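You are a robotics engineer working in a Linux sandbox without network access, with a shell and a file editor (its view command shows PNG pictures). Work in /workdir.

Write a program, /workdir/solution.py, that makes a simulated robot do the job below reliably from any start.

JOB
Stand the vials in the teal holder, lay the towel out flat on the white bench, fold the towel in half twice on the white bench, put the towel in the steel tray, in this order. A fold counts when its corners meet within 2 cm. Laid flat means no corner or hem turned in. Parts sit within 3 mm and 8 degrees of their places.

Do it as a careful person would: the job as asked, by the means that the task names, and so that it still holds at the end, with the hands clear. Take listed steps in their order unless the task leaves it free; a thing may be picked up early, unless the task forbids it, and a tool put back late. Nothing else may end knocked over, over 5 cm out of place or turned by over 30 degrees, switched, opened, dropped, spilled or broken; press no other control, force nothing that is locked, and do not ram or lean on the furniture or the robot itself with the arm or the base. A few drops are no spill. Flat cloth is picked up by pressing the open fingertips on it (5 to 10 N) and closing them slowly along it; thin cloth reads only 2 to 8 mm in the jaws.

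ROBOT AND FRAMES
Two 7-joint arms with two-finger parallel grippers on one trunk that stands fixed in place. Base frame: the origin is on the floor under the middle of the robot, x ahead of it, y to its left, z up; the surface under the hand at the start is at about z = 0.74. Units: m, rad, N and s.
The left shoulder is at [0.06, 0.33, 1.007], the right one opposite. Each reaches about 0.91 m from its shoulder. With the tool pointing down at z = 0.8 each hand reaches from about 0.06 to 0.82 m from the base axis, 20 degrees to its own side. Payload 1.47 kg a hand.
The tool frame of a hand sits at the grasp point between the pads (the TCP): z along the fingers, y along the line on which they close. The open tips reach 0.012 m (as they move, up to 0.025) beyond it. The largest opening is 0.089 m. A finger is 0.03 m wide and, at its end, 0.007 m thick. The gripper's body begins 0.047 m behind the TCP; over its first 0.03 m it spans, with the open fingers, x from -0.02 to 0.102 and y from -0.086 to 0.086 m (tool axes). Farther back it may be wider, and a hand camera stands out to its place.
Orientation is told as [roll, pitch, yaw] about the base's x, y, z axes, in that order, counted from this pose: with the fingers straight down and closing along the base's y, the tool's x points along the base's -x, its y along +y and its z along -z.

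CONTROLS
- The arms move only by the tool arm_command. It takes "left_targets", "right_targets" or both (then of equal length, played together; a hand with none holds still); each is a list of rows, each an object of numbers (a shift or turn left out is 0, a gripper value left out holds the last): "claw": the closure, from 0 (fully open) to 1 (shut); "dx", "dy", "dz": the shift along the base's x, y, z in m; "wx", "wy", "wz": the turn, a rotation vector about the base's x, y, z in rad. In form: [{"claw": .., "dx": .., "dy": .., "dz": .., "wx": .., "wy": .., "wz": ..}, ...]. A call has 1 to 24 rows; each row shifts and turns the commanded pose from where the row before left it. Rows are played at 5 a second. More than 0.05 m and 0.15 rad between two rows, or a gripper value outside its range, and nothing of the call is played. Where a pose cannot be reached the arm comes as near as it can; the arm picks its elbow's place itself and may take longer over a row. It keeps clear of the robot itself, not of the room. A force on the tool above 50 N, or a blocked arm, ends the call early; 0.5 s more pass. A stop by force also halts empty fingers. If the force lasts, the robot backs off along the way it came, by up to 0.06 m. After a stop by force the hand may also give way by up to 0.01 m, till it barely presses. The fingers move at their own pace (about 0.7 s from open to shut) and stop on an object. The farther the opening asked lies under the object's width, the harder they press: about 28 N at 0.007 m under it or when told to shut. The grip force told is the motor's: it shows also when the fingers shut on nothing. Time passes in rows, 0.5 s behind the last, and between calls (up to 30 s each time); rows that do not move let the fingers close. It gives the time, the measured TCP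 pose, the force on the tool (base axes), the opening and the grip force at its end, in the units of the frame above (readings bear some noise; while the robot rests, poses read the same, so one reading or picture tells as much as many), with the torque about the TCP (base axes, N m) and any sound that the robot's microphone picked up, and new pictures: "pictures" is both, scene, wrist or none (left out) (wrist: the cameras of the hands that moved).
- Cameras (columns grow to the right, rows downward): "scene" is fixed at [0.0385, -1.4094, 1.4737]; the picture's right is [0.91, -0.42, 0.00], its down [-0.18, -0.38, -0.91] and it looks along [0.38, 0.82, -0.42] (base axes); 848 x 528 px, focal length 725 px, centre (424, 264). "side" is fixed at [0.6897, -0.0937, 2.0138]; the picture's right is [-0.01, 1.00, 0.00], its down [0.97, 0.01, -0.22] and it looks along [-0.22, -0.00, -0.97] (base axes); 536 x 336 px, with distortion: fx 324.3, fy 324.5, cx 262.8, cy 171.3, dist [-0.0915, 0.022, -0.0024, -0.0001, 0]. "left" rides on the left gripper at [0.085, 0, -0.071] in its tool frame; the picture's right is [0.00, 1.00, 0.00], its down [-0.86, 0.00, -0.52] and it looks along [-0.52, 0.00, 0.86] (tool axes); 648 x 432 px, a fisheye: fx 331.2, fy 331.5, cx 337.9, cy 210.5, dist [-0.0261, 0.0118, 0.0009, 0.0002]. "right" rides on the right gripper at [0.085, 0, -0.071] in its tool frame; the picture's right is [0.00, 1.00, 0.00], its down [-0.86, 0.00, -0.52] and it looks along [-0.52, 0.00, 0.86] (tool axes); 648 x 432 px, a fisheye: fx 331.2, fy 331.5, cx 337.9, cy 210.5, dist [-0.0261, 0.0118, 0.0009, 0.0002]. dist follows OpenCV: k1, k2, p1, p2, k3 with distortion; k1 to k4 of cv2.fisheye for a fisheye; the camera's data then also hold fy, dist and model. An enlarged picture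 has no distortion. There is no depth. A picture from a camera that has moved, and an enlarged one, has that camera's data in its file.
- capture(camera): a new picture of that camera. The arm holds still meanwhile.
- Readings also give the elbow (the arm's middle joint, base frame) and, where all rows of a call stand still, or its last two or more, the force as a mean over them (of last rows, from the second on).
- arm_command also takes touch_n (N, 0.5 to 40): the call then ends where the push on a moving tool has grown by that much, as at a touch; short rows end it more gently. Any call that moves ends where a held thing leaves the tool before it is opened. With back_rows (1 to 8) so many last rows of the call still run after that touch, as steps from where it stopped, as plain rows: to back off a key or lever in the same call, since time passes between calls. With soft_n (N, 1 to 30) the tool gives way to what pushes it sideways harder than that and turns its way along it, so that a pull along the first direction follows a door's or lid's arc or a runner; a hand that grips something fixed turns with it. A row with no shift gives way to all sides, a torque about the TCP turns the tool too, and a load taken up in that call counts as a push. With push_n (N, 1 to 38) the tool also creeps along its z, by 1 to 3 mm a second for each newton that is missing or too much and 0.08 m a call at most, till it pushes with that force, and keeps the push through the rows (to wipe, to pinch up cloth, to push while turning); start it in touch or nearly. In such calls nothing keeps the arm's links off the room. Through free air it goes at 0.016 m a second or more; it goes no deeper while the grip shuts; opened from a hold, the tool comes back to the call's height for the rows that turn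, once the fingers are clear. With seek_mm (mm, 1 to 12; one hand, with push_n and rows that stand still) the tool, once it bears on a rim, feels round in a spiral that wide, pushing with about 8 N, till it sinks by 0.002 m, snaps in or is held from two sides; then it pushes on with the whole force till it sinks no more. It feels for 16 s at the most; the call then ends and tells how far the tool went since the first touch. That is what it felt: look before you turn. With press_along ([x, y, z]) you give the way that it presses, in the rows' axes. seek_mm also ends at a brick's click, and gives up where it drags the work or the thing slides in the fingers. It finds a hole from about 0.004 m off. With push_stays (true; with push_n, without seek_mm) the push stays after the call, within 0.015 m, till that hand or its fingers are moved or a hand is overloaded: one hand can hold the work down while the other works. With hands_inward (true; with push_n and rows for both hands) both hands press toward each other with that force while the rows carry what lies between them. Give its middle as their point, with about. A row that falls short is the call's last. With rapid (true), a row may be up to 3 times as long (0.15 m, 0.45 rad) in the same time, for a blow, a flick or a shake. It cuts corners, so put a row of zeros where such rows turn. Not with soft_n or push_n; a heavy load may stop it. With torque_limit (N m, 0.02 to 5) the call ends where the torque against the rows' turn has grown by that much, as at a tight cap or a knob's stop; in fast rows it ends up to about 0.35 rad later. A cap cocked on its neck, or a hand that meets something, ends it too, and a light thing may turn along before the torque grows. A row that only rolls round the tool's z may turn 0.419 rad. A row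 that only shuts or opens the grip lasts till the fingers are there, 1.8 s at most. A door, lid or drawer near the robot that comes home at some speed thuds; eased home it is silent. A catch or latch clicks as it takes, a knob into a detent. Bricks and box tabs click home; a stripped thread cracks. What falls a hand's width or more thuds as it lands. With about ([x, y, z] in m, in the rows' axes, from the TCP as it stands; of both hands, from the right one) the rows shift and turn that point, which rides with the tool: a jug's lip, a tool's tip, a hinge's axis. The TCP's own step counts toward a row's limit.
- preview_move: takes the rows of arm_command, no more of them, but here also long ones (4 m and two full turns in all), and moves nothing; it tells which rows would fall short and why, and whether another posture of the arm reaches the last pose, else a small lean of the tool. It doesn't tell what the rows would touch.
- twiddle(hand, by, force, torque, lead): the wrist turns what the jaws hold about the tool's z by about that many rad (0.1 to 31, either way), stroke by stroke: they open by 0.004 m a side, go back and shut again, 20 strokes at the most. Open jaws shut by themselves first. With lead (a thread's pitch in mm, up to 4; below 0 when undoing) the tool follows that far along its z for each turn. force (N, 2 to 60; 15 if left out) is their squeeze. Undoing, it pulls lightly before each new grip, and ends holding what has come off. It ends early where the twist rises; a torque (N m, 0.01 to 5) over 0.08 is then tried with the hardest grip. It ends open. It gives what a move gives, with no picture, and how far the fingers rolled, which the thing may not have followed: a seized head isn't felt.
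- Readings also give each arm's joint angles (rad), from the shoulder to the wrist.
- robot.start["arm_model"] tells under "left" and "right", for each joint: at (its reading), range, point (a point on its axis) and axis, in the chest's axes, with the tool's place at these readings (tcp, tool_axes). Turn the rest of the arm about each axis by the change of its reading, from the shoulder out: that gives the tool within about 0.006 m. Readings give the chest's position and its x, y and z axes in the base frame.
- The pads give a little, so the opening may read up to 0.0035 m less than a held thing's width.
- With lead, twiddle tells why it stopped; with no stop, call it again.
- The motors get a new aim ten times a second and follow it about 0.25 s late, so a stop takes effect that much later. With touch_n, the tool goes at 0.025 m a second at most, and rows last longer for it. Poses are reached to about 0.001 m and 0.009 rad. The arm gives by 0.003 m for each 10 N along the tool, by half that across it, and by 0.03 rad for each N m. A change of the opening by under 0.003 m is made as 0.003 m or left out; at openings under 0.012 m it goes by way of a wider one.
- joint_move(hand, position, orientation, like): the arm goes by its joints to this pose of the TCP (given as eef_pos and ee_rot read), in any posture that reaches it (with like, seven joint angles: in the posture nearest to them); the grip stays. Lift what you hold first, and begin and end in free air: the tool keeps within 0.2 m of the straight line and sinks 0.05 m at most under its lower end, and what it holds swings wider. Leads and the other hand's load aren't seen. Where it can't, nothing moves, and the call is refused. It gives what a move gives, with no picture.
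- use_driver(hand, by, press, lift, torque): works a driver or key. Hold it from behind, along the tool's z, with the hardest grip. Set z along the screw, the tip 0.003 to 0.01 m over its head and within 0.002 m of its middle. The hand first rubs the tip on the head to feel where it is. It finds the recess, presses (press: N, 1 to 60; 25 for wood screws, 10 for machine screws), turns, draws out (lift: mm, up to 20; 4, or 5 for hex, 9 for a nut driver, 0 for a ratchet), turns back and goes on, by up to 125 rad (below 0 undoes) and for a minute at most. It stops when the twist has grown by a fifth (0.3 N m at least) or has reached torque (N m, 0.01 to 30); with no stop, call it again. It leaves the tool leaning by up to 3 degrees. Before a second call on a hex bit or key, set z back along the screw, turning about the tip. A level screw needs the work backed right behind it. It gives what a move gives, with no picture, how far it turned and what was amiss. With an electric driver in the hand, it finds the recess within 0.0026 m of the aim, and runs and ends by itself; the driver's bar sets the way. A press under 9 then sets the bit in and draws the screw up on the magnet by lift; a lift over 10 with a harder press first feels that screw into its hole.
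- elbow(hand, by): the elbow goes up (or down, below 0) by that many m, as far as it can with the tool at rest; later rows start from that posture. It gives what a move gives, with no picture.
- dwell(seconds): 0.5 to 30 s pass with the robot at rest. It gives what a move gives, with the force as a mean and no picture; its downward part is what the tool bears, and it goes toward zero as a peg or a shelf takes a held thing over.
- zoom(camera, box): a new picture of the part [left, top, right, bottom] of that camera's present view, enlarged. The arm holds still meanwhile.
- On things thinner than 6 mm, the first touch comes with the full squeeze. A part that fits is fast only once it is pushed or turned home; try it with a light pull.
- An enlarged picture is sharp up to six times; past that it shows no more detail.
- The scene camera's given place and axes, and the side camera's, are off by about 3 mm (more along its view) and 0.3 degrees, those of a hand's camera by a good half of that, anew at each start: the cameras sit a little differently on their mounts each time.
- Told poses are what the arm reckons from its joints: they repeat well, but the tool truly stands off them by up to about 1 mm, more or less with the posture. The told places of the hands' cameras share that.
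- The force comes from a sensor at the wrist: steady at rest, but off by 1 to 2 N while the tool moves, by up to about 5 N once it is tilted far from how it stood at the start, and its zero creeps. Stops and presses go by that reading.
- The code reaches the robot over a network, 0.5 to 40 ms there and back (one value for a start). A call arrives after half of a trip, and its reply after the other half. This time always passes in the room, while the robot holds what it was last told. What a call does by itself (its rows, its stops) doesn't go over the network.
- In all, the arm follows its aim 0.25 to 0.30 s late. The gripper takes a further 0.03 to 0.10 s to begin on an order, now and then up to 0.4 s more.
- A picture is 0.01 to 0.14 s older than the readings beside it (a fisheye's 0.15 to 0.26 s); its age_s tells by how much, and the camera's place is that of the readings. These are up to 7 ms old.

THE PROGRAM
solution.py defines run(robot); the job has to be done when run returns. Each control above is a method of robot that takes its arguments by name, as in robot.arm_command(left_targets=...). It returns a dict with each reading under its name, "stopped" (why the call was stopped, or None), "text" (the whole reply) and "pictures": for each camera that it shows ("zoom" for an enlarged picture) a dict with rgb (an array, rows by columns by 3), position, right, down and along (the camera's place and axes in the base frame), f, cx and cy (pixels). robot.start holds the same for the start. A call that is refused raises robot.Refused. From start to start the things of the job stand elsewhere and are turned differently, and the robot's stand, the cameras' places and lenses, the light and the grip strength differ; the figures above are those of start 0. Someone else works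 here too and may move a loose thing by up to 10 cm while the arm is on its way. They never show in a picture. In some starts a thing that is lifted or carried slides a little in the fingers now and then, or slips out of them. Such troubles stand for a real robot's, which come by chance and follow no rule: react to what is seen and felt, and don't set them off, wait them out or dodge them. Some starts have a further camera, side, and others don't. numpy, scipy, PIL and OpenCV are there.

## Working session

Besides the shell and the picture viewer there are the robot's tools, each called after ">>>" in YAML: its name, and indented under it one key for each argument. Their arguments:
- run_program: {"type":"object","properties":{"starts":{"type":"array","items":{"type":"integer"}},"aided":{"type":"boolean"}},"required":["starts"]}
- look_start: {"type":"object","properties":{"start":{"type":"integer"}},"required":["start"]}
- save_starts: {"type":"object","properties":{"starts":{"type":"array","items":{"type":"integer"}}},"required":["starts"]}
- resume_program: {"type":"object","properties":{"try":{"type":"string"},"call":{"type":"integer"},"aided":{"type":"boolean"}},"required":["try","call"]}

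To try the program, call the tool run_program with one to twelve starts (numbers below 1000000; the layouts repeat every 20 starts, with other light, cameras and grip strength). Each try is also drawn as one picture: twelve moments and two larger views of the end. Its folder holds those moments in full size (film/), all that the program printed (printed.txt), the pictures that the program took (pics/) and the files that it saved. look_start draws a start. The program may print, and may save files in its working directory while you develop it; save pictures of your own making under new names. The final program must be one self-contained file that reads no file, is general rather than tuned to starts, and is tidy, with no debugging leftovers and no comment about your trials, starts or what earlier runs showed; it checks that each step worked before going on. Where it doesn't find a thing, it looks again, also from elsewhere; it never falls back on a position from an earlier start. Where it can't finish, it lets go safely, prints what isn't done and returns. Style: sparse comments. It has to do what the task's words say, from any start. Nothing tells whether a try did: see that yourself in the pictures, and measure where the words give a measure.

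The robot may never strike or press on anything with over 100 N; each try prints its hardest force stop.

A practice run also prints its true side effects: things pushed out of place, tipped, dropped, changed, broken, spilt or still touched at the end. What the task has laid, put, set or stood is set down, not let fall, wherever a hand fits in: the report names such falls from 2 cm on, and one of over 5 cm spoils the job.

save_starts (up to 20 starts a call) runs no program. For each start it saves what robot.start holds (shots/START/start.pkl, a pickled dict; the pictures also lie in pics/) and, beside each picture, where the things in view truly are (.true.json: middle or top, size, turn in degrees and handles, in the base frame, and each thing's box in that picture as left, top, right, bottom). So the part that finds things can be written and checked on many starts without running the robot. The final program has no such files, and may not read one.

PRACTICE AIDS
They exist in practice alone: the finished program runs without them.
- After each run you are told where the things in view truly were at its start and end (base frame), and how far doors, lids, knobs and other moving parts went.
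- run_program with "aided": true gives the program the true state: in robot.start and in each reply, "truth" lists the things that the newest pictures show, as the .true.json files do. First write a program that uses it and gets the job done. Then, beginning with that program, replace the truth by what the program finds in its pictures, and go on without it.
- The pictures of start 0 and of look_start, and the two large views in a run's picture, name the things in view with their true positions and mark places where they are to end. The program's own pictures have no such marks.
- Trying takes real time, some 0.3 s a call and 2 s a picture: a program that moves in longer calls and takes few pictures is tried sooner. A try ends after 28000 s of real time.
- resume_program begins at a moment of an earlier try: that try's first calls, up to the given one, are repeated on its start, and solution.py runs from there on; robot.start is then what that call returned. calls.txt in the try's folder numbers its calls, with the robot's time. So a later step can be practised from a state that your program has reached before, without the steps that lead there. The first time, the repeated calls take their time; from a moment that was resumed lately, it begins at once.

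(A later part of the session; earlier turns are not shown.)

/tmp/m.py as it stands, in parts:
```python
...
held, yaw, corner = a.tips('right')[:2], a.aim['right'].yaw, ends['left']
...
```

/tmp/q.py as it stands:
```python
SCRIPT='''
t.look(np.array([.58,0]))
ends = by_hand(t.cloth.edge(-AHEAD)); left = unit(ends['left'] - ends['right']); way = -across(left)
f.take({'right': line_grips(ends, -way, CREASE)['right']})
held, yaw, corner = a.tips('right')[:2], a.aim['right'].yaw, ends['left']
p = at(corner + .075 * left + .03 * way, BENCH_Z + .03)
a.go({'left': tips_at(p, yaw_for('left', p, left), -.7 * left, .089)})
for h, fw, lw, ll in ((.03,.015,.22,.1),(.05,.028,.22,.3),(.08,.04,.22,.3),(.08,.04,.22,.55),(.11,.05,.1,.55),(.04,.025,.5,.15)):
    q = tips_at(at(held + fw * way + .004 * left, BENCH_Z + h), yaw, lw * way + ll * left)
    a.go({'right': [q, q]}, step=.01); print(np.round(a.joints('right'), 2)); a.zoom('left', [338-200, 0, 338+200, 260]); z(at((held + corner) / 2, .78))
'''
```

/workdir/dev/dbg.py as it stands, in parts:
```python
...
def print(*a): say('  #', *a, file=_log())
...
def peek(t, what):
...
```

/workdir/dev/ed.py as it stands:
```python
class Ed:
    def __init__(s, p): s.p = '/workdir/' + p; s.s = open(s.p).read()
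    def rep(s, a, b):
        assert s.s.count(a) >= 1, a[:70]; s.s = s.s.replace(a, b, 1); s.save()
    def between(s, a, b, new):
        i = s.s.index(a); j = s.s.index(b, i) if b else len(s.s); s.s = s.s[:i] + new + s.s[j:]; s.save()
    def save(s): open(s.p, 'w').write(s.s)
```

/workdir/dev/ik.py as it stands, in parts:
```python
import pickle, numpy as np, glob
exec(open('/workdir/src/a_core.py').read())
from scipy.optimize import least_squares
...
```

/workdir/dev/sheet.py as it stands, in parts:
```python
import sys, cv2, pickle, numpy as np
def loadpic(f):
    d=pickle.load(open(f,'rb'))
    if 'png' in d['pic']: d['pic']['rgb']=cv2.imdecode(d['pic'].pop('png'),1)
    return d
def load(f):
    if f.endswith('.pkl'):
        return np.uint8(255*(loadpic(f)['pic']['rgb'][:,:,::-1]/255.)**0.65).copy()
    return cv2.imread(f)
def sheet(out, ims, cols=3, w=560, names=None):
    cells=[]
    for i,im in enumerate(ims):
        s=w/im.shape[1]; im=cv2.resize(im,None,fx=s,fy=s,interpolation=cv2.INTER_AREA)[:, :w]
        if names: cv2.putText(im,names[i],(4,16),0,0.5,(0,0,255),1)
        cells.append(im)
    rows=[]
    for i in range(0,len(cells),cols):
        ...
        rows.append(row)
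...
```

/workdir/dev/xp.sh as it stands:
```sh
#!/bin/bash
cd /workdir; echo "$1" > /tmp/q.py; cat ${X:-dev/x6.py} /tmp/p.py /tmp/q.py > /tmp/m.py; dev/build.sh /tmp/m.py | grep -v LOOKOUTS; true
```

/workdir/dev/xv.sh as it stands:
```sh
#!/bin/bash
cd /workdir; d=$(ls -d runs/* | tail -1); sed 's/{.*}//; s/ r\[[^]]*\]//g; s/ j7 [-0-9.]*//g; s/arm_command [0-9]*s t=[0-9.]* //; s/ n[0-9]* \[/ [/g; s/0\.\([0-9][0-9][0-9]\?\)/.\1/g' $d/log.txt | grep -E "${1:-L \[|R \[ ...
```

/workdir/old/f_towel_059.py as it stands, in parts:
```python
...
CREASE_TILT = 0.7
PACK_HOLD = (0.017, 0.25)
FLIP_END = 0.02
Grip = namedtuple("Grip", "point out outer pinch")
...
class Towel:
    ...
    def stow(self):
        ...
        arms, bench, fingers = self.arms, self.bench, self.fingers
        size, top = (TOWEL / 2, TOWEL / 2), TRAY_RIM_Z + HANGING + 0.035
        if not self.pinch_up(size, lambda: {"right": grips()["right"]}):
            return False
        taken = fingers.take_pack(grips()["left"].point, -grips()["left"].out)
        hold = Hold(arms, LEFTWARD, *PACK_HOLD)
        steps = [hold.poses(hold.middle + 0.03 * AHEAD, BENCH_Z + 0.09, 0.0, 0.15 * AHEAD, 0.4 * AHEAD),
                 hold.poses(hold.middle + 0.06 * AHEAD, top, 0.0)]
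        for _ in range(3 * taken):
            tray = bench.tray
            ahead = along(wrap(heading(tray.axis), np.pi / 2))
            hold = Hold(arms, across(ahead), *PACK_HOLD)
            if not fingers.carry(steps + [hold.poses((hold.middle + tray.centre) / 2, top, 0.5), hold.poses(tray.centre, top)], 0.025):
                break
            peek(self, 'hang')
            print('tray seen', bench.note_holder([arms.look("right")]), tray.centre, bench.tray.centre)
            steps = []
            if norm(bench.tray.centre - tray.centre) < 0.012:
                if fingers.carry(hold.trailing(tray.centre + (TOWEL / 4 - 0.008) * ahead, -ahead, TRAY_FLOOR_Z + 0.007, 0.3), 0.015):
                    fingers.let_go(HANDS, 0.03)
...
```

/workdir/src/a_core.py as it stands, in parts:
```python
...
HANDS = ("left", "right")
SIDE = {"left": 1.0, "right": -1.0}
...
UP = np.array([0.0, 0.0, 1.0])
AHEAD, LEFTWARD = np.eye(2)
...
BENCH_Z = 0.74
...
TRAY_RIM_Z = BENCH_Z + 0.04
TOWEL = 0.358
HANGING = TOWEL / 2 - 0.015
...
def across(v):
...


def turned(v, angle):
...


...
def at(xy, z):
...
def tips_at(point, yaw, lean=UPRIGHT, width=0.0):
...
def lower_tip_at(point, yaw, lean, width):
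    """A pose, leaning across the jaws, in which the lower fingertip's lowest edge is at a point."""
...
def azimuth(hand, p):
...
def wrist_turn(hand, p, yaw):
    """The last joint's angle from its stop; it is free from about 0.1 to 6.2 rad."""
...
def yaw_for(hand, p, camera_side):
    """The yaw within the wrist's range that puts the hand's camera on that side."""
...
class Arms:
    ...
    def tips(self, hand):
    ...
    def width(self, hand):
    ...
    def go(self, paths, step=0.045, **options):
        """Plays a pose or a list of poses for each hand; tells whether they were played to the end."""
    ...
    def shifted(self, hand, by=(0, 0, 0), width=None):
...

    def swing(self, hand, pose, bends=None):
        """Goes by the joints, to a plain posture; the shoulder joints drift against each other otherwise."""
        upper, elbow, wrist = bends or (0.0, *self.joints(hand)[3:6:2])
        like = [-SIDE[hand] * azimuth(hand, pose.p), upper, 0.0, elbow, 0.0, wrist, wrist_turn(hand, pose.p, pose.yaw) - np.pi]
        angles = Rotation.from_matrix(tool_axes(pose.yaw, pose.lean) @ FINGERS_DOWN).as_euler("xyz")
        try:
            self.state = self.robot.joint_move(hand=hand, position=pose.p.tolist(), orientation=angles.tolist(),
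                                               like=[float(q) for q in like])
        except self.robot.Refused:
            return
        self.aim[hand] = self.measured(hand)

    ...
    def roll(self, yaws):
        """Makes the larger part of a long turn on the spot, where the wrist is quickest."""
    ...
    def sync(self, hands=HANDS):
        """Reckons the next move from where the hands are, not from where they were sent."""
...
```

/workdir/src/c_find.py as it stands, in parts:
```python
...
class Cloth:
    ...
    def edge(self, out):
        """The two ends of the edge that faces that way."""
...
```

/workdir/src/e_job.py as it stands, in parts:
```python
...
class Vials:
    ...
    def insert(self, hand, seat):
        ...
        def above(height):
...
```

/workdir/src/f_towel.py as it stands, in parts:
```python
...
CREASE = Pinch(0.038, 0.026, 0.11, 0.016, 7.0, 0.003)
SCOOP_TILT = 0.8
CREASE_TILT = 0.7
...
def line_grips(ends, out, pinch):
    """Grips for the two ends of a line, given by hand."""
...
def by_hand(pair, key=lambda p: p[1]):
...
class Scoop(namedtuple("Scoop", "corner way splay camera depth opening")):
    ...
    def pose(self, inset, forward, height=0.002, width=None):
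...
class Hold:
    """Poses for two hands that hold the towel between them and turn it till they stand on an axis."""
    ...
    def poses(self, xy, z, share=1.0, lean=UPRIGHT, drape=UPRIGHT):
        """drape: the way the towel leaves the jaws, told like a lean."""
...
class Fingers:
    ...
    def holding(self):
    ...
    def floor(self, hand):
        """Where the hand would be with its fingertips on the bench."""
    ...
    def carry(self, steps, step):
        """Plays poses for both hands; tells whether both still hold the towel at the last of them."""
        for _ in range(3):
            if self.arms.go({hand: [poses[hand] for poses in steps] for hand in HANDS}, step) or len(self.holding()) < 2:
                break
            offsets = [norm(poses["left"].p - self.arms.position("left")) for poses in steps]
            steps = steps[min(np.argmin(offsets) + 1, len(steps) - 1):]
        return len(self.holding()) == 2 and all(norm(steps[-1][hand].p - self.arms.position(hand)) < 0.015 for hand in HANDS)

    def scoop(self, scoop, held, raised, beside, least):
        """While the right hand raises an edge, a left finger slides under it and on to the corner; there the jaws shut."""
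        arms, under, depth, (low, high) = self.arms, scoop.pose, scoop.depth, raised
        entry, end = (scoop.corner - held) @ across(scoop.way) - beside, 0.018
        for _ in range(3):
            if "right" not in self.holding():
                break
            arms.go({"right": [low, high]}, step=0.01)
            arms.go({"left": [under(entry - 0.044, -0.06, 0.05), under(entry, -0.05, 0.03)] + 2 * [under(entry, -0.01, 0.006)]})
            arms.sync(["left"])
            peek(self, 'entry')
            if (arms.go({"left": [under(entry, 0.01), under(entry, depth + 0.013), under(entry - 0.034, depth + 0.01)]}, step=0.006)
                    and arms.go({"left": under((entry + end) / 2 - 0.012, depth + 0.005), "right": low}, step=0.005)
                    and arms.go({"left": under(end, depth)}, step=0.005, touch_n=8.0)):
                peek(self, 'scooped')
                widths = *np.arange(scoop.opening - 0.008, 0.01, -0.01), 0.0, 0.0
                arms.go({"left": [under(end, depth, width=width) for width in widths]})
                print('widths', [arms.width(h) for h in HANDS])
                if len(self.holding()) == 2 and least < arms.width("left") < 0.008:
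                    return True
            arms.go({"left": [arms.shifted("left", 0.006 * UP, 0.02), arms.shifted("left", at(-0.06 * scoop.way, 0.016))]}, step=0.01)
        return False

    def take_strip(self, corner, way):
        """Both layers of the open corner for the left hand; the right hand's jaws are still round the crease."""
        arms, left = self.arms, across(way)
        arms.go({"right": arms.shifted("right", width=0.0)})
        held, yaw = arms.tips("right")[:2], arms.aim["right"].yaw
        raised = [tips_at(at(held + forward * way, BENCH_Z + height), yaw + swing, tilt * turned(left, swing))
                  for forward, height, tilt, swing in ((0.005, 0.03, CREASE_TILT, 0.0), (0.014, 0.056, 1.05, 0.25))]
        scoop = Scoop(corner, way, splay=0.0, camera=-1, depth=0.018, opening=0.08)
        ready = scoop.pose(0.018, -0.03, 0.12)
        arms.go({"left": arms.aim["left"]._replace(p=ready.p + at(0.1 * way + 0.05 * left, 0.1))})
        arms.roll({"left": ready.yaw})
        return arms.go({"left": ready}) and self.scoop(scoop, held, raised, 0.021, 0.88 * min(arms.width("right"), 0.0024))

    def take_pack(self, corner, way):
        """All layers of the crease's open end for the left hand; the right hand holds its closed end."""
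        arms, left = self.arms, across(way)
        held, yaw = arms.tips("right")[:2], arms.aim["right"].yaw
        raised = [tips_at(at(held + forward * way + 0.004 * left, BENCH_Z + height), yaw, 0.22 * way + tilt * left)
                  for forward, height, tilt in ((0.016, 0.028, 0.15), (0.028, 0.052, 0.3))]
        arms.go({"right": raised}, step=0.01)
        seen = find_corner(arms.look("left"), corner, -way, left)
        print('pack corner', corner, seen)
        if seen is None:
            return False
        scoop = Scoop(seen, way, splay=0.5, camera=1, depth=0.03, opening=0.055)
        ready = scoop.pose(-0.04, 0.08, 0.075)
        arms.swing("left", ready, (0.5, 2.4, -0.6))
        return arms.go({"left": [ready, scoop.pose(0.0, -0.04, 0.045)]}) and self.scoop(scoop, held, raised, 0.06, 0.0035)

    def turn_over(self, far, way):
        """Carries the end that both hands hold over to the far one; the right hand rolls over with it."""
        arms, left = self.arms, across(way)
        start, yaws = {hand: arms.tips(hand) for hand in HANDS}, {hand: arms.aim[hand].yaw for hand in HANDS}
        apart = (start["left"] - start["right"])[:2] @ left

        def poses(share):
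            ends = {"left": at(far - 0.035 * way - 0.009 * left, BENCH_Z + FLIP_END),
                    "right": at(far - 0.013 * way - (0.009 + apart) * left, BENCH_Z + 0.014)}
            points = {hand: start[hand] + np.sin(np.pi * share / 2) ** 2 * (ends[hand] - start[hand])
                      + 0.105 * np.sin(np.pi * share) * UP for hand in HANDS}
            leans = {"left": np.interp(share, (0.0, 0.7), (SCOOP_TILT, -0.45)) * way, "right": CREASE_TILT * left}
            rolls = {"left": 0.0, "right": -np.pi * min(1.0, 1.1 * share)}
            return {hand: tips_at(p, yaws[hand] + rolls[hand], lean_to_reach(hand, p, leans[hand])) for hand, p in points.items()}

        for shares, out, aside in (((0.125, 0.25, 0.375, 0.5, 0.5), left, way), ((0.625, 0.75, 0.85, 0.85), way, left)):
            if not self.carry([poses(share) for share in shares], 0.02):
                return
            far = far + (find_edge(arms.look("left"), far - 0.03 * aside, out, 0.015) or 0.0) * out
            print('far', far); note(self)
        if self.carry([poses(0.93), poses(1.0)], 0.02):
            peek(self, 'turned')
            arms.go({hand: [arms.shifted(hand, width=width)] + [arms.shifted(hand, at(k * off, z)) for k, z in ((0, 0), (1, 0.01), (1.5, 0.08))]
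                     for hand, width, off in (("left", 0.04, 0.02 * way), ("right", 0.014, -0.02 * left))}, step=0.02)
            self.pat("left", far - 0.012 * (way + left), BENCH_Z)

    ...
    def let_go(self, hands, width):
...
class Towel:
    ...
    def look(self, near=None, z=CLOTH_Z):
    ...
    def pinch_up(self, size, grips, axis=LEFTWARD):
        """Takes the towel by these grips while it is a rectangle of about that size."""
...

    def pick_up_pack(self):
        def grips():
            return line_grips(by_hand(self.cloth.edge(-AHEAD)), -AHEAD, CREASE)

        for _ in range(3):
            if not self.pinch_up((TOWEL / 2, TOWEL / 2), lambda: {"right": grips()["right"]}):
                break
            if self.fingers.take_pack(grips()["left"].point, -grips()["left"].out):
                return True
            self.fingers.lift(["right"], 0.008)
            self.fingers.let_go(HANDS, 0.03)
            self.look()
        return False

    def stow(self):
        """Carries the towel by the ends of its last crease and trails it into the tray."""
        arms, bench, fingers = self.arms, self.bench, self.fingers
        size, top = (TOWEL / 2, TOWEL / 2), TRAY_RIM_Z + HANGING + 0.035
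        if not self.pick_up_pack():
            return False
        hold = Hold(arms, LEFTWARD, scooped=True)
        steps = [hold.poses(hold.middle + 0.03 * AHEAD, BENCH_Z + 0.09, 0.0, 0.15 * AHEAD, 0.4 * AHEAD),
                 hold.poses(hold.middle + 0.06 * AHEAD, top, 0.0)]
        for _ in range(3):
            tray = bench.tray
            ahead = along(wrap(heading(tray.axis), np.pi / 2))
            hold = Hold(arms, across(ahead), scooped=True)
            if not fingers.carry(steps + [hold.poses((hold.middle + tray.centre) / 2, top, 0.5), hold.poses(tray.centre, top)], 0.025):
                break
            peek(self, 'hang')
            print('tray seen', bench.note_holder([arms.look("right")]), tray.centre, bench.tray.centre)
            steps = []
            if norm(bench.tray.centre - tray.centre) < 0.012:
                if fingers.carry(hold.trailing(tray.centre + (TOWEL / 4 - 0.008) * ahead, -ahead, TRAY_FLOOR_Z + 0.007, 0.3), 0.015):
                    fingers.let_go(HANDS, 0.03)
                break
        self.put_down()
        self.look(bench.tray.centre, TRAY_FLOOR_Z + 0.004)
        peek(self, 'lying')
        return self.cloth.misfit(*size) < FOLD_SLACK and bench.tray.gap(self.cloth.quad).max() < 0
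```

View /workdir/view/s.png

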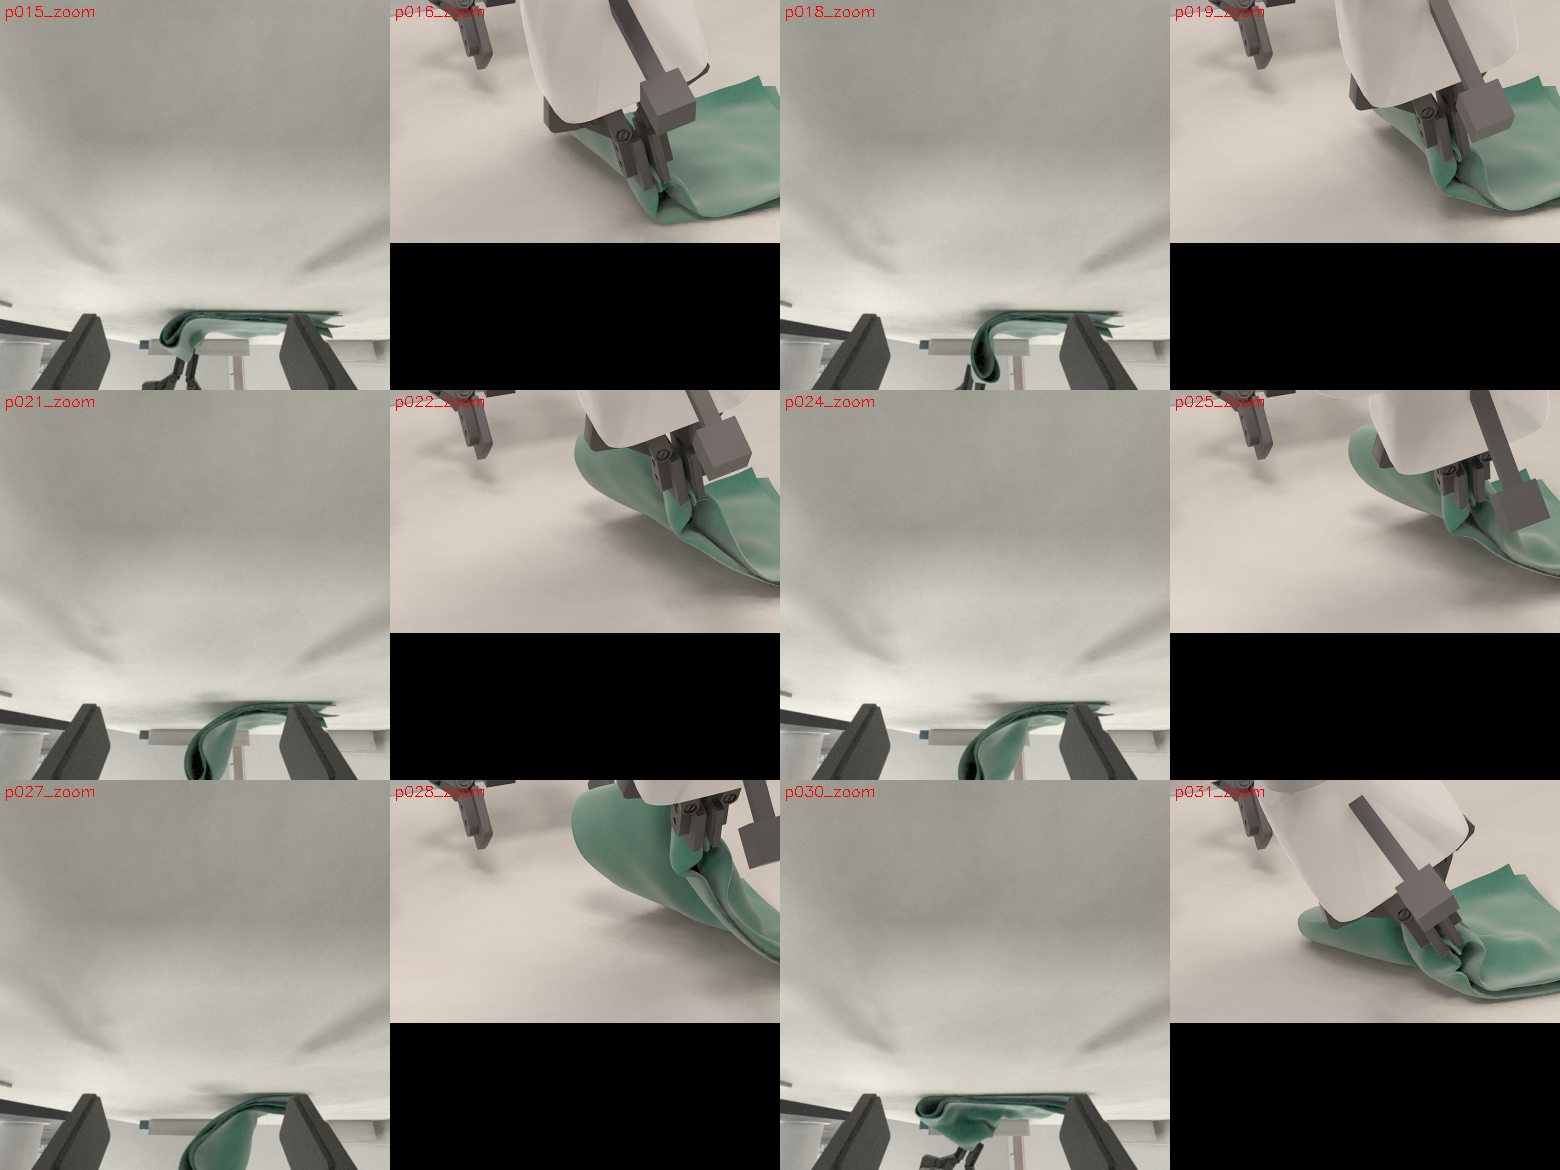

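```bash
cd /workdir; cp src/f_towel.py /tmp/f061.py; cp old/f_towel_059.py src/f_towel.py; python3 - <<'E'
import sys; sys.path.insert(0,'dev')
from ed import Ed
e=Ed('src/a_core.py')
e.between('    def swing(self','        angles = Rotation','''    def swing(self, hand, pose):
        """Goes by the joints, to a plain posture; the shoulder joints drift against each other otherwise."""
        joints = self.joints(hand)
        like = [-SIDE[hand] * azimuth(hand, pose.p), 0.0, 0.0, joints[3], 0.0, joints[5],
                wrist_turn(hand, pose.p, pose.yaw) - np.pi]
''')
e=Ed('src/f_towel.py')
e.rep('''PACK_HOLD = (0.017, 0.25)
''','''PACK_TOE_IN = 0.25
''')
e.between('    def scoop(self','    def turn_over','''    def take_strip(self, corner, way):
        """The right hand, still round the crease, raises the strip's end; a left finger slides under it and on to the corner."""
        arms, left, depth = self.arms, across(way), 0.018

        def under(inset, forward, height=0.002, width=0.08):
            point = at(corner - max(inset, 0.018) * left + forward * way, BENCH_Z + height)
            return lower_tip_at(point, yaw_for("left", corner, -left), SCOOP_TILT * way, width)

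        arms.go({"right": arms.shifted("right", width=0.0)})
        held, yaw, two_layers = arms.tips("right")[:2], arms.aim["right"].yaw, min(arms.width("right"), 0.0024)
        low, high = (tips_at(at(held + forward * way, BENCH_Z + height), yaw + swing, tilt * turned(left, swing))
                     for forward, height, tilt, swing in ((0.005, 0.03, CREASE_TILT, 0.0), (0.014, 0.056, 1.05, 0.25)))
        ready, entry = under(0.0, -0.03, 0.12), (corner - held) @ left - 0.021
        arms.go({"left": arms.aim["left"]._replace(p=ready.p + at(0.1 * way + 0.05 * left, 0.1))})
        arms.roll({"left": ready.yaw})
        for _ in range(3):
            if "right" not in self.holding() or not arms.go({"left": ready}):
                break
            arms.go({"right": [low, high]}, step=0.01)
            arms.go({"left": [under(entry - 0.044, -0.06, 0.06), under(entry, -0.05, 0.03)] + 2 * [under(entry, -0.01, 0.006)]})
            arms.sync(["left"])
            peek(self, 'entry')
            if (arms.go({"left": [under(entry, 0.01), under(entry, depth + 0.013), under(entry - 0.034, depth + 0.01)]}, step=0.006)
                    and arms.go({"left": under(entry - 0.074, depth + 0.005), "right": low}, step=0.005)
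                    and arms.go({"left": under(0.0, depth)}, step=0.005, touch_n=8.0)):
                peek(self, 'scooped')
                arms.go({"left": [under(0.0, depth, width=width) for width in (*np.arange(0.072, 0.01, -0.01), 0.0, 0.0)]})
                print('widths', [arms.width(h) for h in HANDS])
                if len(self.holding()) == 2 and 0.88 * two_layers < arms.width("left") < 0.008:
                    return True
            arms.go({"left": [arms.shifted("left", 0.006 * UP, 0.02), arms.shifted("left", at(-0.05 * way, 0.016))]}, step=0.01)
        return False

    def take_pack(self, corner, way):
        """The right hand levers the stiff crease up by its closed end; the left one takes the open end from above."""
        arms, left = self.arms, across(way)
        held, yaw = arms.tips("right")[:2], arms.aim["right"].yaw
        end = held + ((corner - held) @ left - 0.02) * left + 0.03 * way

        def astride(height, width):
            return tips_at(at(end, BENCH_Z + height), yaw_for("left", end, left), -PACK_TOE_IN * left)._replace(width=width)

        arms.go({"right": [tips_at(at(held + forward * way, BENCH_Z + height), yaw, 0.15 * way + tilt * left)
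                           for forward, height, tilt in ((0.012, 0.035, 0.2), (0.032, 0.07, 0.45))]}, step=0.008)
        arms.go({"left": 2 * [astride(0.12, 0.07)]})
        peek(self, 'entry')
        for height in (0.06, 0.048, 0.036):
            if "right" not in self.holding() or not arms.go({"left": 3 * [astride(height, 0.07)]}, step=0.015):
                break
            peek(self, 'scooped')
            arms.go({"left": [astride(height, width) for width in (0.055, 0.04, 0.025, 0.012, 0.0, 0.0)]})
            print('widths', [arms.width(h) for h in HANDS])
            if len(self.holding()) == 2 and arms.width("left") > CREASE.least:
                return True
        return False

''')
e.between('    def stow(self','        for _ in range(3 * taken)','''    def pick_up_pack(self):
        def grips():
            return line_grips(by_hand(self.cloth.edge(-AHEAD)), -AHEAD, CREASE)

        arms, fingers = self.arms, self.fingers
        for _ in range(3):
            if not self.pinch_up((TOWEL / 2, TOWEL / 2), lambda: {"right": grips()["right"]}):
                break
            back = arms.aim["right"]._replace(p=fingers.floor("right") + at(-0.015 * AHEAD, 0.008))
            if fingers.take_pack(grips()["left"].point, -grips()["left"].out):
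                return True
            fingers.let_go(["left"], 0.07)
            arms.go({"right": back}, step=0.01)
            fingers.let_go(["right"], 0.03)
            self.look()
        return False

    def stow(self):
        """Carries the towel by the ends of its last crease and trails it into the tray."""
        arms, bench, fingers = self.arms, self.bench, self.fingers
        size, top = (TOWEL / 2, TOWEL / 2), TRAY_RIM_Z + HANGING + 0.035
        if not self.pick_up_pack():
            return False
        overbite = (arms.tips("right") - arms.tips("left"))[2]
        hold = Hold(arms, LEFTWARD, overbite, PACK_TOE_IN)
        steps = [hold.poses(hold.middle + 0.04 * AHEAD, BENCH_Z + 0.13, 0.0), hold.poses(hold.middle + 0.07 * AHEAD, top, 0.0)]
''')
e.rep('range(3 * taken)','range(3)')
e.rep('Hold(arms, across(ahead), *PACK_HOLD)','Hold(arms, across(ahead), overbite, PACK_TOE_IN)')
E
X=dev/x10.py dev/xp.sh "SCRIPT='''
import sys; G=Towel.run.__globals__; G['PEEK']=('entry','scooped','hang','lying','release'); G['FOLD_SLACK']=.02
t.look(np.array([.58,0])); print('stow', t.stow())
'''"; python3 dev/mock.py 2>&1 | tail
```

```text
unused dab
unused lift_pack
0 None done 97
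11 None done 97
4 None done 97
19 10 done 124
1 60 done 180
```

>>> resume_program:
  try: "056_start364"
  call: 122
  aided: true

```text
start 364: the program ran to its end; ended at 343 s after 101 calls; force stops 0; side effects: none; picture: runs/063_start364/film.png
truly, at the start (base frame, m): spore vial middle [0.361, 0.24, 0.774], turned -90.0 degrees; spore vial middle [0.361, 0.195, 0.774], turned -90.0 degrees; spore vial middle [0.361, 0.15, 0.774], turned -90.0 degrees; towel middle [0.573, 0.19, 0.761], its own corners [[0.573, 0.168, 0.741], [0.523, 0.067, 0.75], [0.646, 0.221, 0.741], [0.596, 0.336, 0.741]], 24% lying open; white bench top [0.643, -0.105, 0.74], turned -90.0 degrees; tray top [0.527, -0.415, 0.744], turned -90.0 degrees; steel tray middle [0.509, -0.415, 0.76], turned -90.0 degrees
truly, at the end (base frame, m): spore vial middle [0.361, 0.24, 0.774], turned -90.0 degrees; spore vial middle [0.361, 0.195, 0.774], turned -90.0 degrees; spore vial middle [0.361, 0.15, 0.774], turned -90.0 degrees; towel middle [0.516, -0.02, 0.744], its own corners [[0.624, 0.028, 0.75], [0.61, 0.03, 0.761], [0.622, 0.042, 0.743], [0.624, 0.042, 0.745]], 26% lying open; white bench top [0.643, -0.105, 0.74], turned -90.0 degrees; tray top [0.527, -0.415, 0.744], turned -90.0 degrees
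```

```bash
cd /workdir && W=200 dev/xv.sh | tail -n +12; d=$(ls -d runs/* | tail -1); python3 dev/sheet.py 3 500 $(ls $d/p*zoom.pkl)
```

```text
  # widths [.0045]
13 R [.5265,-.0751,.83] F[-0.8,-0.7,-0.2] w.0045 g28 
14 L [.5345,.0883,.8843] F[0.3,-0.2,-0.2] w.0700 g0 
  #   peek entry 15 [.07, .0045]
  #   TRUE n15 open .21 top .827 [[.662, .073, .75], [.649, .072, .763], [.653, .082, .742], [.656, .083, .744]] d [4, 13, 15, 18, 23, 24]
16 L [.5338,.0885,.8239] F[0.4,-0.4,0.2] w.0700 g0 
  #   peek scooped 17 [.07, .0045]
  #   TRUE n17 open .21 top .827 [[.662, .073, .75], [.649, .072, .763], [.653, .082, .742], [.656, .083, .744]] d [4, 13, 15, 18, 23, 24]
18 L [.5338,.0885,.824] F[0.4,-0.5,0.1] w.0000 g23 
  # widths [0.0, .0045]
19 L [.5339,.0882,.8121] F[0.2,0.1,-0.5] w.0700 g0 
  #   peek scooped 20 [.07, .0045]
  #   TRUE n20 open .21 top .827 [[.662, .073, .75], [.649, .072, .763], [.653, .082, .742], [.656, .083, .744]] d [4, 13, 15, 18, 23, 24]
21 L [.5339,.0882,.8121] F[0.1,0.1,-0.4] w.0000 g21 
  # widths [0.0, .0045]
22 L [.5345,.0885,.7996] F[0.2,-0.1,-0.3] w.0700 g0 
  #   peek scooped 23 [.07, .0045]
  #   TRUE n23 open .21 top .827 [[.662, .073, .75], [.649, .072, .763], [.653, .082, .742], [.656, .083, .744]] d [4, 13, 15, 18, 23, 24]
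24 L [.5345,.0885,.7997] F[0.0,-0.3,-0.4] w.0000 g21 
  # widths [0.0, .0045]
  #   peek release 26 [0.0, .0045]
  #   TRUE n26 open .21 top .827 [[.662, .073, .75], [.649, .072, .763], [.653, .082, .742], [.656, .083, .744]] d [4, 13, 15, 18, 23, 24]
27 L [.5342,.0879,.9099] F[-0.1,-0.5,-0.5] w.0705 g0 
28 R [.4832,-.0634,.7704] F[0.2,-0.1,0.2] w.0045 g28 
  #   peek release 30 [.0705, .0045]
  #   TRUE n30 open .25 top .764 [[.662, .067, .751], [.649, .067, .764], [.654, .077, .743], [.657, .077, .745]] d [4, 13, 15, 18, 23, 24]
31 R [.4826,-.0629,.8811] F[-0.3,-0.1,0.0] w.0305 g0 
32 L [.5857,.1602,1.1399] F[-0.4,-0.3,-0.7] w.0165 g0 R [.5837,-.1421,1.1385] F[-0.3,-0.3,-0.3] w.0165 g0 
  # cloth share .256 whole 1 ragged .004 sides [.18  .177 .186 .184] missing [.006 .006 .005 .008] quad [[.478, .097], [.464, -.082], [.64, -.104], [.661, .081]]
  #   TRUE n34 open .27 top .764 [[.662, .067, .752], [.648, .067, .764], [.654, .077, .743], [.657, .078, .745]] d [4, 14, 16, 18, 24, 24]
35 R [.4676,-.0682,.8494] F[-0.3,-0.2,-0.1] w.0385 g0 
  # take right [ .4639 -.0824] [ .4646 -.0799] -4.79 [ .1097 -.0088]
37 R [.4701,-.0642,.7668] F[-0.4,-0.1,2.2] w.0385 g0 
38 R [.4703,-.0643,.7667] F[-1.7,-1.7,6.7] w.0385 g0 
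39 R [.4708,-.0633,.767] F[-2.3,-0.9,8.6] w.0240 g1 
40 R [.4719,-.0638,.7672] F[-0.3,0.0,7.0] w.0125 g4 
41 R [.4726,-.0639,.7673] F[1.2,-0.2,6.2] w.0040 g4 
42 R [.4707,-.0643,.7978] F[0.2,-0.3,-0.1] w.0035 g3 
  # widths [.0035]
43 R [.498,-.0776,.8296] F[-0.7,-0.7,-0.5] w.0035 g3 
44 L [.5145,.0807,.8837] F[0.0,0.2,-0.4] w.0700 g0 
  #   peek entry 45 [.07, .0035]
  #   TRUE n45 open .21 top .830 [[.648, .054, .75], [.634, .054, .762], [.643, .066, .742], [.645, .067, .744]] d [3, 15, 15, 18, 25, 25]
46 L [.5146,.0805,.8244] F[0.0,-0.4,-0.2] w.0705 g0 
  #   peek scooped 47 [.0705, .0035]
  #   TRUE n47 open .21 top .830 [[.648, .054, .75], [.634, .054, .762], [.643, .066, .742], [.645, .067, .744]] d [3, 15, 15, 18, 25, 25]
48 L [.5145,.0805,.8243] F[0.2,-0.6,-0.3] w.0000 g21 
  # widths [0.0, .0035]
49 L [.5146,.0803,.8119] F[-0.2,0.1,-0.7] w.0700 g0 
  #   peek scooped 50 [.07, .0035]
  #   TRUE n50 open .21 top .830 [[.648, .054, .75], [.634, .054, .762], [.643, .066, .742], [.645, .067, .744]] d [3, 15, 15, 18, 25, 25]
51 L [.5146,.0803,.8119] F[0.0,-0.2,-0.7] w.0000 g21 
  # widths [0.0, .0035]
52 L [.5147,.0802,.8001] F[-0.1,-0.5,-0.4] w.0700 g0 
  #   peek scooped 53 [.07, .0035]
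  #   TRUE n53 open .21 top .830 [[.648, .054, .75], [.634, .054, .762], [.643, .066, .742], [.645, .067, .744]] d [3, 15, 15, 18, 25, 25]
54 L [.5146,.0802,.8001] F[0.1,-0.6,-0.4] w.0000 g21 
  # widths [0.0, .0035]
  #   peek release 56 [0.0, .0035]
  #   TRUE n56 open .21 top .830 [[.648, .054, .75], [.634, .054, .762], [.643, .066, .742], [.645, .067, .744]] d [3, 15, 15, 18, 25, 25]
57 L [.5148,.0808,.9103] F[-0.1,-0.2,-0.4] w.0700 g0 
58 R [.4562,-.0646,.7713] F[0.3,-0.2,1.3] w.0035 g3 
  #   peek release 60 [.07, .0035]
  #   TRUE n60 open .26 top .762 [[.646, .047, .75], [.633, .048, .762], [.643, .061, .743], [.646, .061, .745]] d [4, 15, 16, 18, 25, 25]
61 R [.455,-.0654,.8795] F[-0.3,-0.7,-0.3] w.0295 g0 
62 L [.5609,.1481,1.1408] F[-0.2,-0.3,-0.4] w.0165 g0 R [.5584,-.1542,1.1375] F[-0.3,-0.1,-0.2] w.0155 g0 
  # cloth share .258 whole 1 ragged .003 sides [.177 .179 .194 .182] missing [.005 .005 .012 .006] quad [[.467, .093], [.44, -.082], [.614, -.125], [.647, .066]]
  #   TRUE n64 open .27 top .762 [[.646, .047, .75], [.633, .048, .762], [.643, .061, .743], [.646, .061, .745]] d [4, 15, 16, 18, 25, 25]
65 R [.4447,-.0682,.8488] F[-0.1,-0.1,-0.1] w.0375 g0 
  # take right [ .44   -.0823] [ .4416 -.082 ] -4.87 [ .1087 -.0168]
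67 R [.449,-.0676,.767] F[-0.6,-1.4,2.2] w.0375 g0 
68 R [.4485,-.0674,.7667] F[-1.5,-2.3,6.4] w.0380 g1 
69 R [.4494,-.0659,.7669] F[-0.8,0.1,5.8] w.0220 g2 
70 R [.4507,-.0657,.7672] F[0.7,-0.5,6.5] w.0132 g3 
71 R [.4505,-.0659,.7672] F[0.8,-0.7,6.5] w.0027 g28 
72 R [.4481,-.0671,.7971] F[0.1,-0.1,-0.2] w.0025 g28 
  # widths [.0025]
73 R [.448,-.0668,.7728] F[-0.2,0.0,0.2] w.0025 g27 
74 R [.4544,-.0623,.767] F[-0.1,-0.3,1.4] w.0375 g0 
75 R [.4546,-.0623,.7669] F[-1.7,-1.8,6.5] w.0380 g1 
76 R [.4549,-.0614,.7669] F[-1.6,-0.2,6.1] w.0225 g2 
77 R [.4553,-.0609,.7671] F[-1.4,0.0,6.9] w.0140 g5 
78 R [.4564,-.061,.7672] F[0.1,-0.1,6.6] w.0047 g28 
79 R [.454,-.0626,.7976] F[0.1,-0.1,-0.3] w.0045 g27 
  # widths [.0045]
80 R [.4811,-.0785,.8294] F[-0.8,-0.1,-0.6] w.0045 g28 
81 L [.5075,.0729,.8835] F[-0.1,-0.7,-0.4] w.0695 g0 
  #   peek entry 82 [.0695, .0045]
  #   TRUE n82 open .20 top .831 [[.626, .034, .75], [.612, .035, .761], [.622, .048, .742], [.625, .048, .744]] d [4, 15, 17, 18, 25, 25]
83 L [.5072,.0724,.8238] F[-0.1,-0.2,-0.5] w.0695 g0 
  #   peek scooped 84 [.0695, .0045]
  #   TRUE n84 open .20 top .831 [[.626, .034, .75], [.612, .035, .761], [.622, .048, .742], [.625, .048, .744]] d [4, 15, 17, 18, 25, 25]
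85 L [.5077,.0734,.8238] F[0.3,-0.8,-0.5] w.0000 g22 
  # widths [0.0, .0045]
86 L [.5076,.0731,.8123] F[-0.2,-0.2,-0.4] w.0700 g0 
  #   peek scooped 87 [.07, .0045]
  #   TRUE n87 open .20 top .831 [[.626, .034, .75], [.612, .035, .761], [.622, .048, .742], [.625, .048, .744]] d [4, 15, 17, 18, 25, 25]
88 L [.5075,.0732,.8123] F[-0.1,-0.3,-0.3] w.0000 g21 
  # widths [0.0, .0045]
89 L [.5074,.0731,.8001] F[0.0,0.0,-0.4] w.0700 g0 
  #   peek scooped 90 [.07, .0045]
  #   TRUE n90 open .20 top .831 [[.626, .034, .75], [.612, .035, .761], [.622, .048, .742], [.625, .048, .744]] d [4, 15, 17, 18, 25, 25]
91 L [.5076,.0731,.8002] F[0.1,-0.1,-0.2] w.0000 g22 
  # widths [0.0, .0045]
  #   peek release 93 [0.0, .0045]
  #   TRUE n93 open .20 top .831 [[.626, .034, .75], [.612, .035, .761], [.622, .048, .742], [.625, .048, .744]] d [4, 15, 17, 18, 25, 25]
94 L [.5076,.0727,.9107] F[0.1,-0.5,-0.5] w.0700 g0 
95 R [.4389,-.0615,.7707] F[0.2,-0.2,0.9] w.0045 g28 
  #   peek release 97 [.07, .0045]
  #   TRUE n97 open .25 top .767 [[.623, .028, .75], [.61, .03, .761], [.621, .042, .744], [.624, .042, .746]] d [4, 15, 15, 17, 24, 24]
98 R [.4394,-.0621,.8791] F[-0.3,-0.1,0.0] w.0295 g0 
99 L [.5409,.1378,1.1404] F[-0.4,-0.4,-0.8] w.0155 g0 R [.5396,-.1629,1.1385] F[-0.3,-0.2,-0.1] w.0155 g0 
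  # cloth share .253 whole 1 ragged .004 sides [.173 .175 .195 .183] missing [.006 .005 .012 .006] quad [[.448, .09], [.412, -.079], [.576, -.141], [.626, .047]]
  #   TRUE n101 open .26 top .765 [[.624, .028, .75], [.61, .03, .761], [.622, .042, .743], [.624, .042, .745]] d [3, 15, 16, 18, 24, 25]
  # stow False
```

View /workdir/view/s.png

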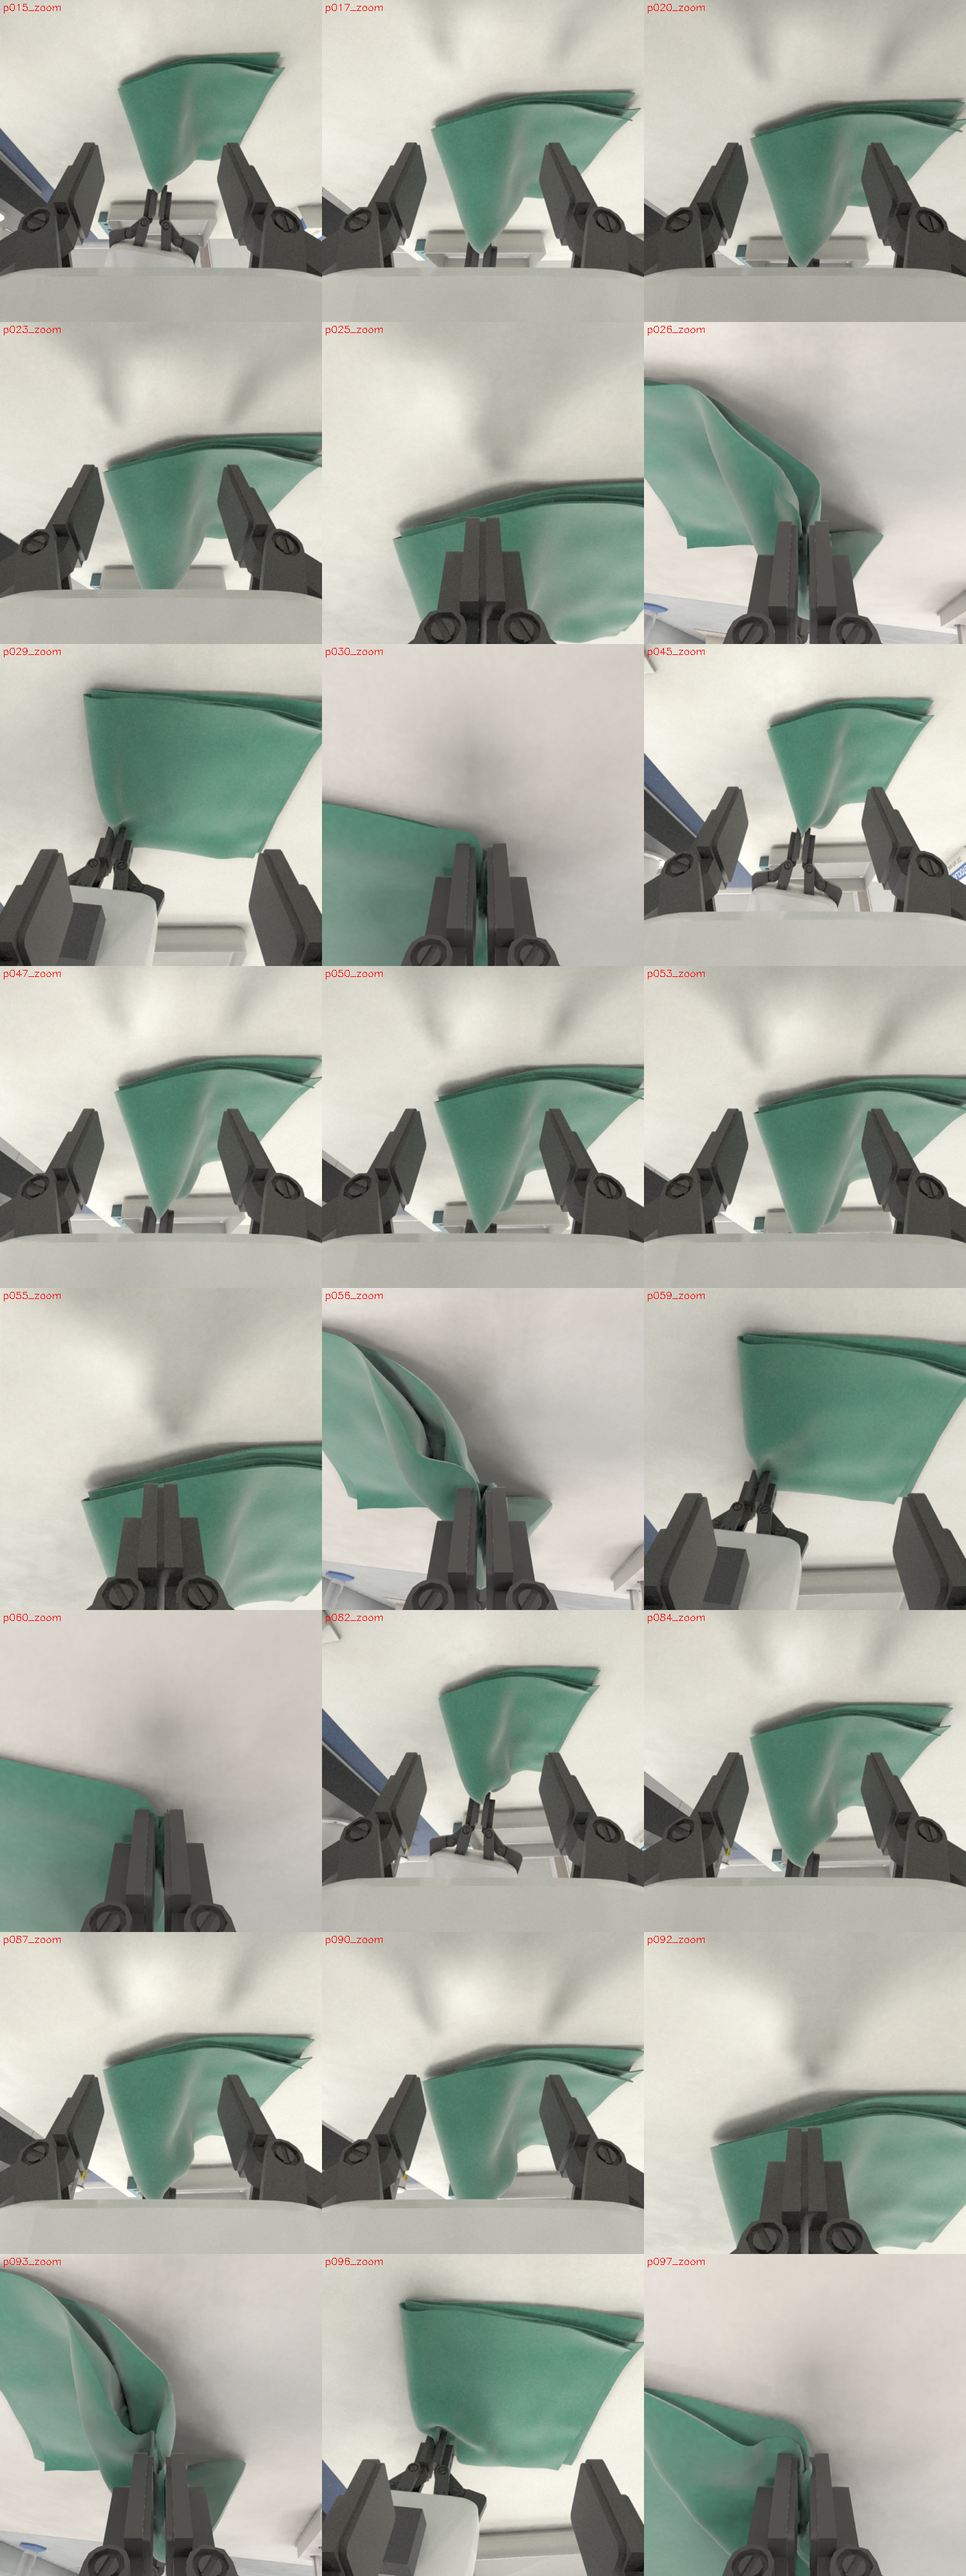

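```bash
cd /workdir; cp src/f_towel.py old/f_towel_straddle.py; cp /tmp/f061.py src/f_towel.py; python3 - <<'E'
import sys; sys.path.insert(0,'dev')
from ed import Ed
e=Ed('src/a_core.py')
e.between('    def swing(self','        angles = Rotation','''    def swing(self, hand, pose, bends=None):
        """Goes by the joints, to a plain posture; the shoulder joints drift against each other otherwise."""
        upper, elbow, wrist = bends or (0.0, *self.joints(hand)[3:6:2])
        like = [-SIDE[hand] * azimuth(hand, pose.p), upper, 0.0, elbow, 0.0, wrist, wrist_turn(hand, pose.p, pose.yaw) - np.pi]
''')
e=Ed('src/f_towel.py')
e.rep('((0.016, 0.028, 0.15), (0.028, 0.052, 0.3))','((0.004, 0.025, 0.12), (0.01, 0.045, 0.2))')
e.rep('0.22 * way + tilt','0.25 * way + tilt')
e.rep('opening=0.055','opening=0.07')
e.rep('raised, 0.06, 0.0035','raised, 0.064, 0.0035')
E
X=dev/x10.py dev/xp.sh "$(cat /tmp/q.py)"
```

```text
unused dab
unused lift_pack
```

>>> resume_program:
  try: "056_start364"
  call: 122
  aided: true

```text
start 364: the program ran to its end; ended at 273 s after 38 calls; force stops 0; side effects: none; picture: runs/064_start364/film.png
truly, at the start (base frame, m): spore vial middle [0.361, 0.24, 0.774], turned -90.0 degrees; spore vial middle [0.361, 0.195, 0.774], turned -90.0 degrees; spore vial middle [0.361, 0.15, 0.774], turned -90.0 degrees; towel middle [0.573, 0.19, 0.761], its own corners [[0.573, 0.168, 0.741], [0.523, 0.067, 0.75], [0.646, 0.221, 0.741], [0.596, 0.336, 0.741]], 24% lying open; white bench top [0.643, -0.105, 0.74], turned -90.0 degrees; tray top [0.527, -0.415, 0.744], turned -90.0 degrees; steel tray middle [0.509, -0.415, 0.76], turned -90.0 degrees
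truly, at the end (base frame, m): spore vial middle [0.361, 0.24, 0.774], turned -90.0 degrees; spore vial middle [0.361, 0.195, 0.774], turned -90.0 degrees; spore vial middle [0.361, 0.15, 0.774], turned -90.0 degrees; towel middle [0.497, -0.403, 0.749], its own corners [[0.582, -0.313, 0.755], [0.574, -0.316, 0.764], [0.552, -0.301, 0.75], [0.577, -0.316, 0.748]], 26% lying open; white bench top [0.643, -0.105, 0.74], turned -90.0 degrees; tray top [0.527, -0.415, 0.744], turned -90.0 degrees; steel tray middle [0.509, -0.415, 0.76], turned -90.0 degrees
```

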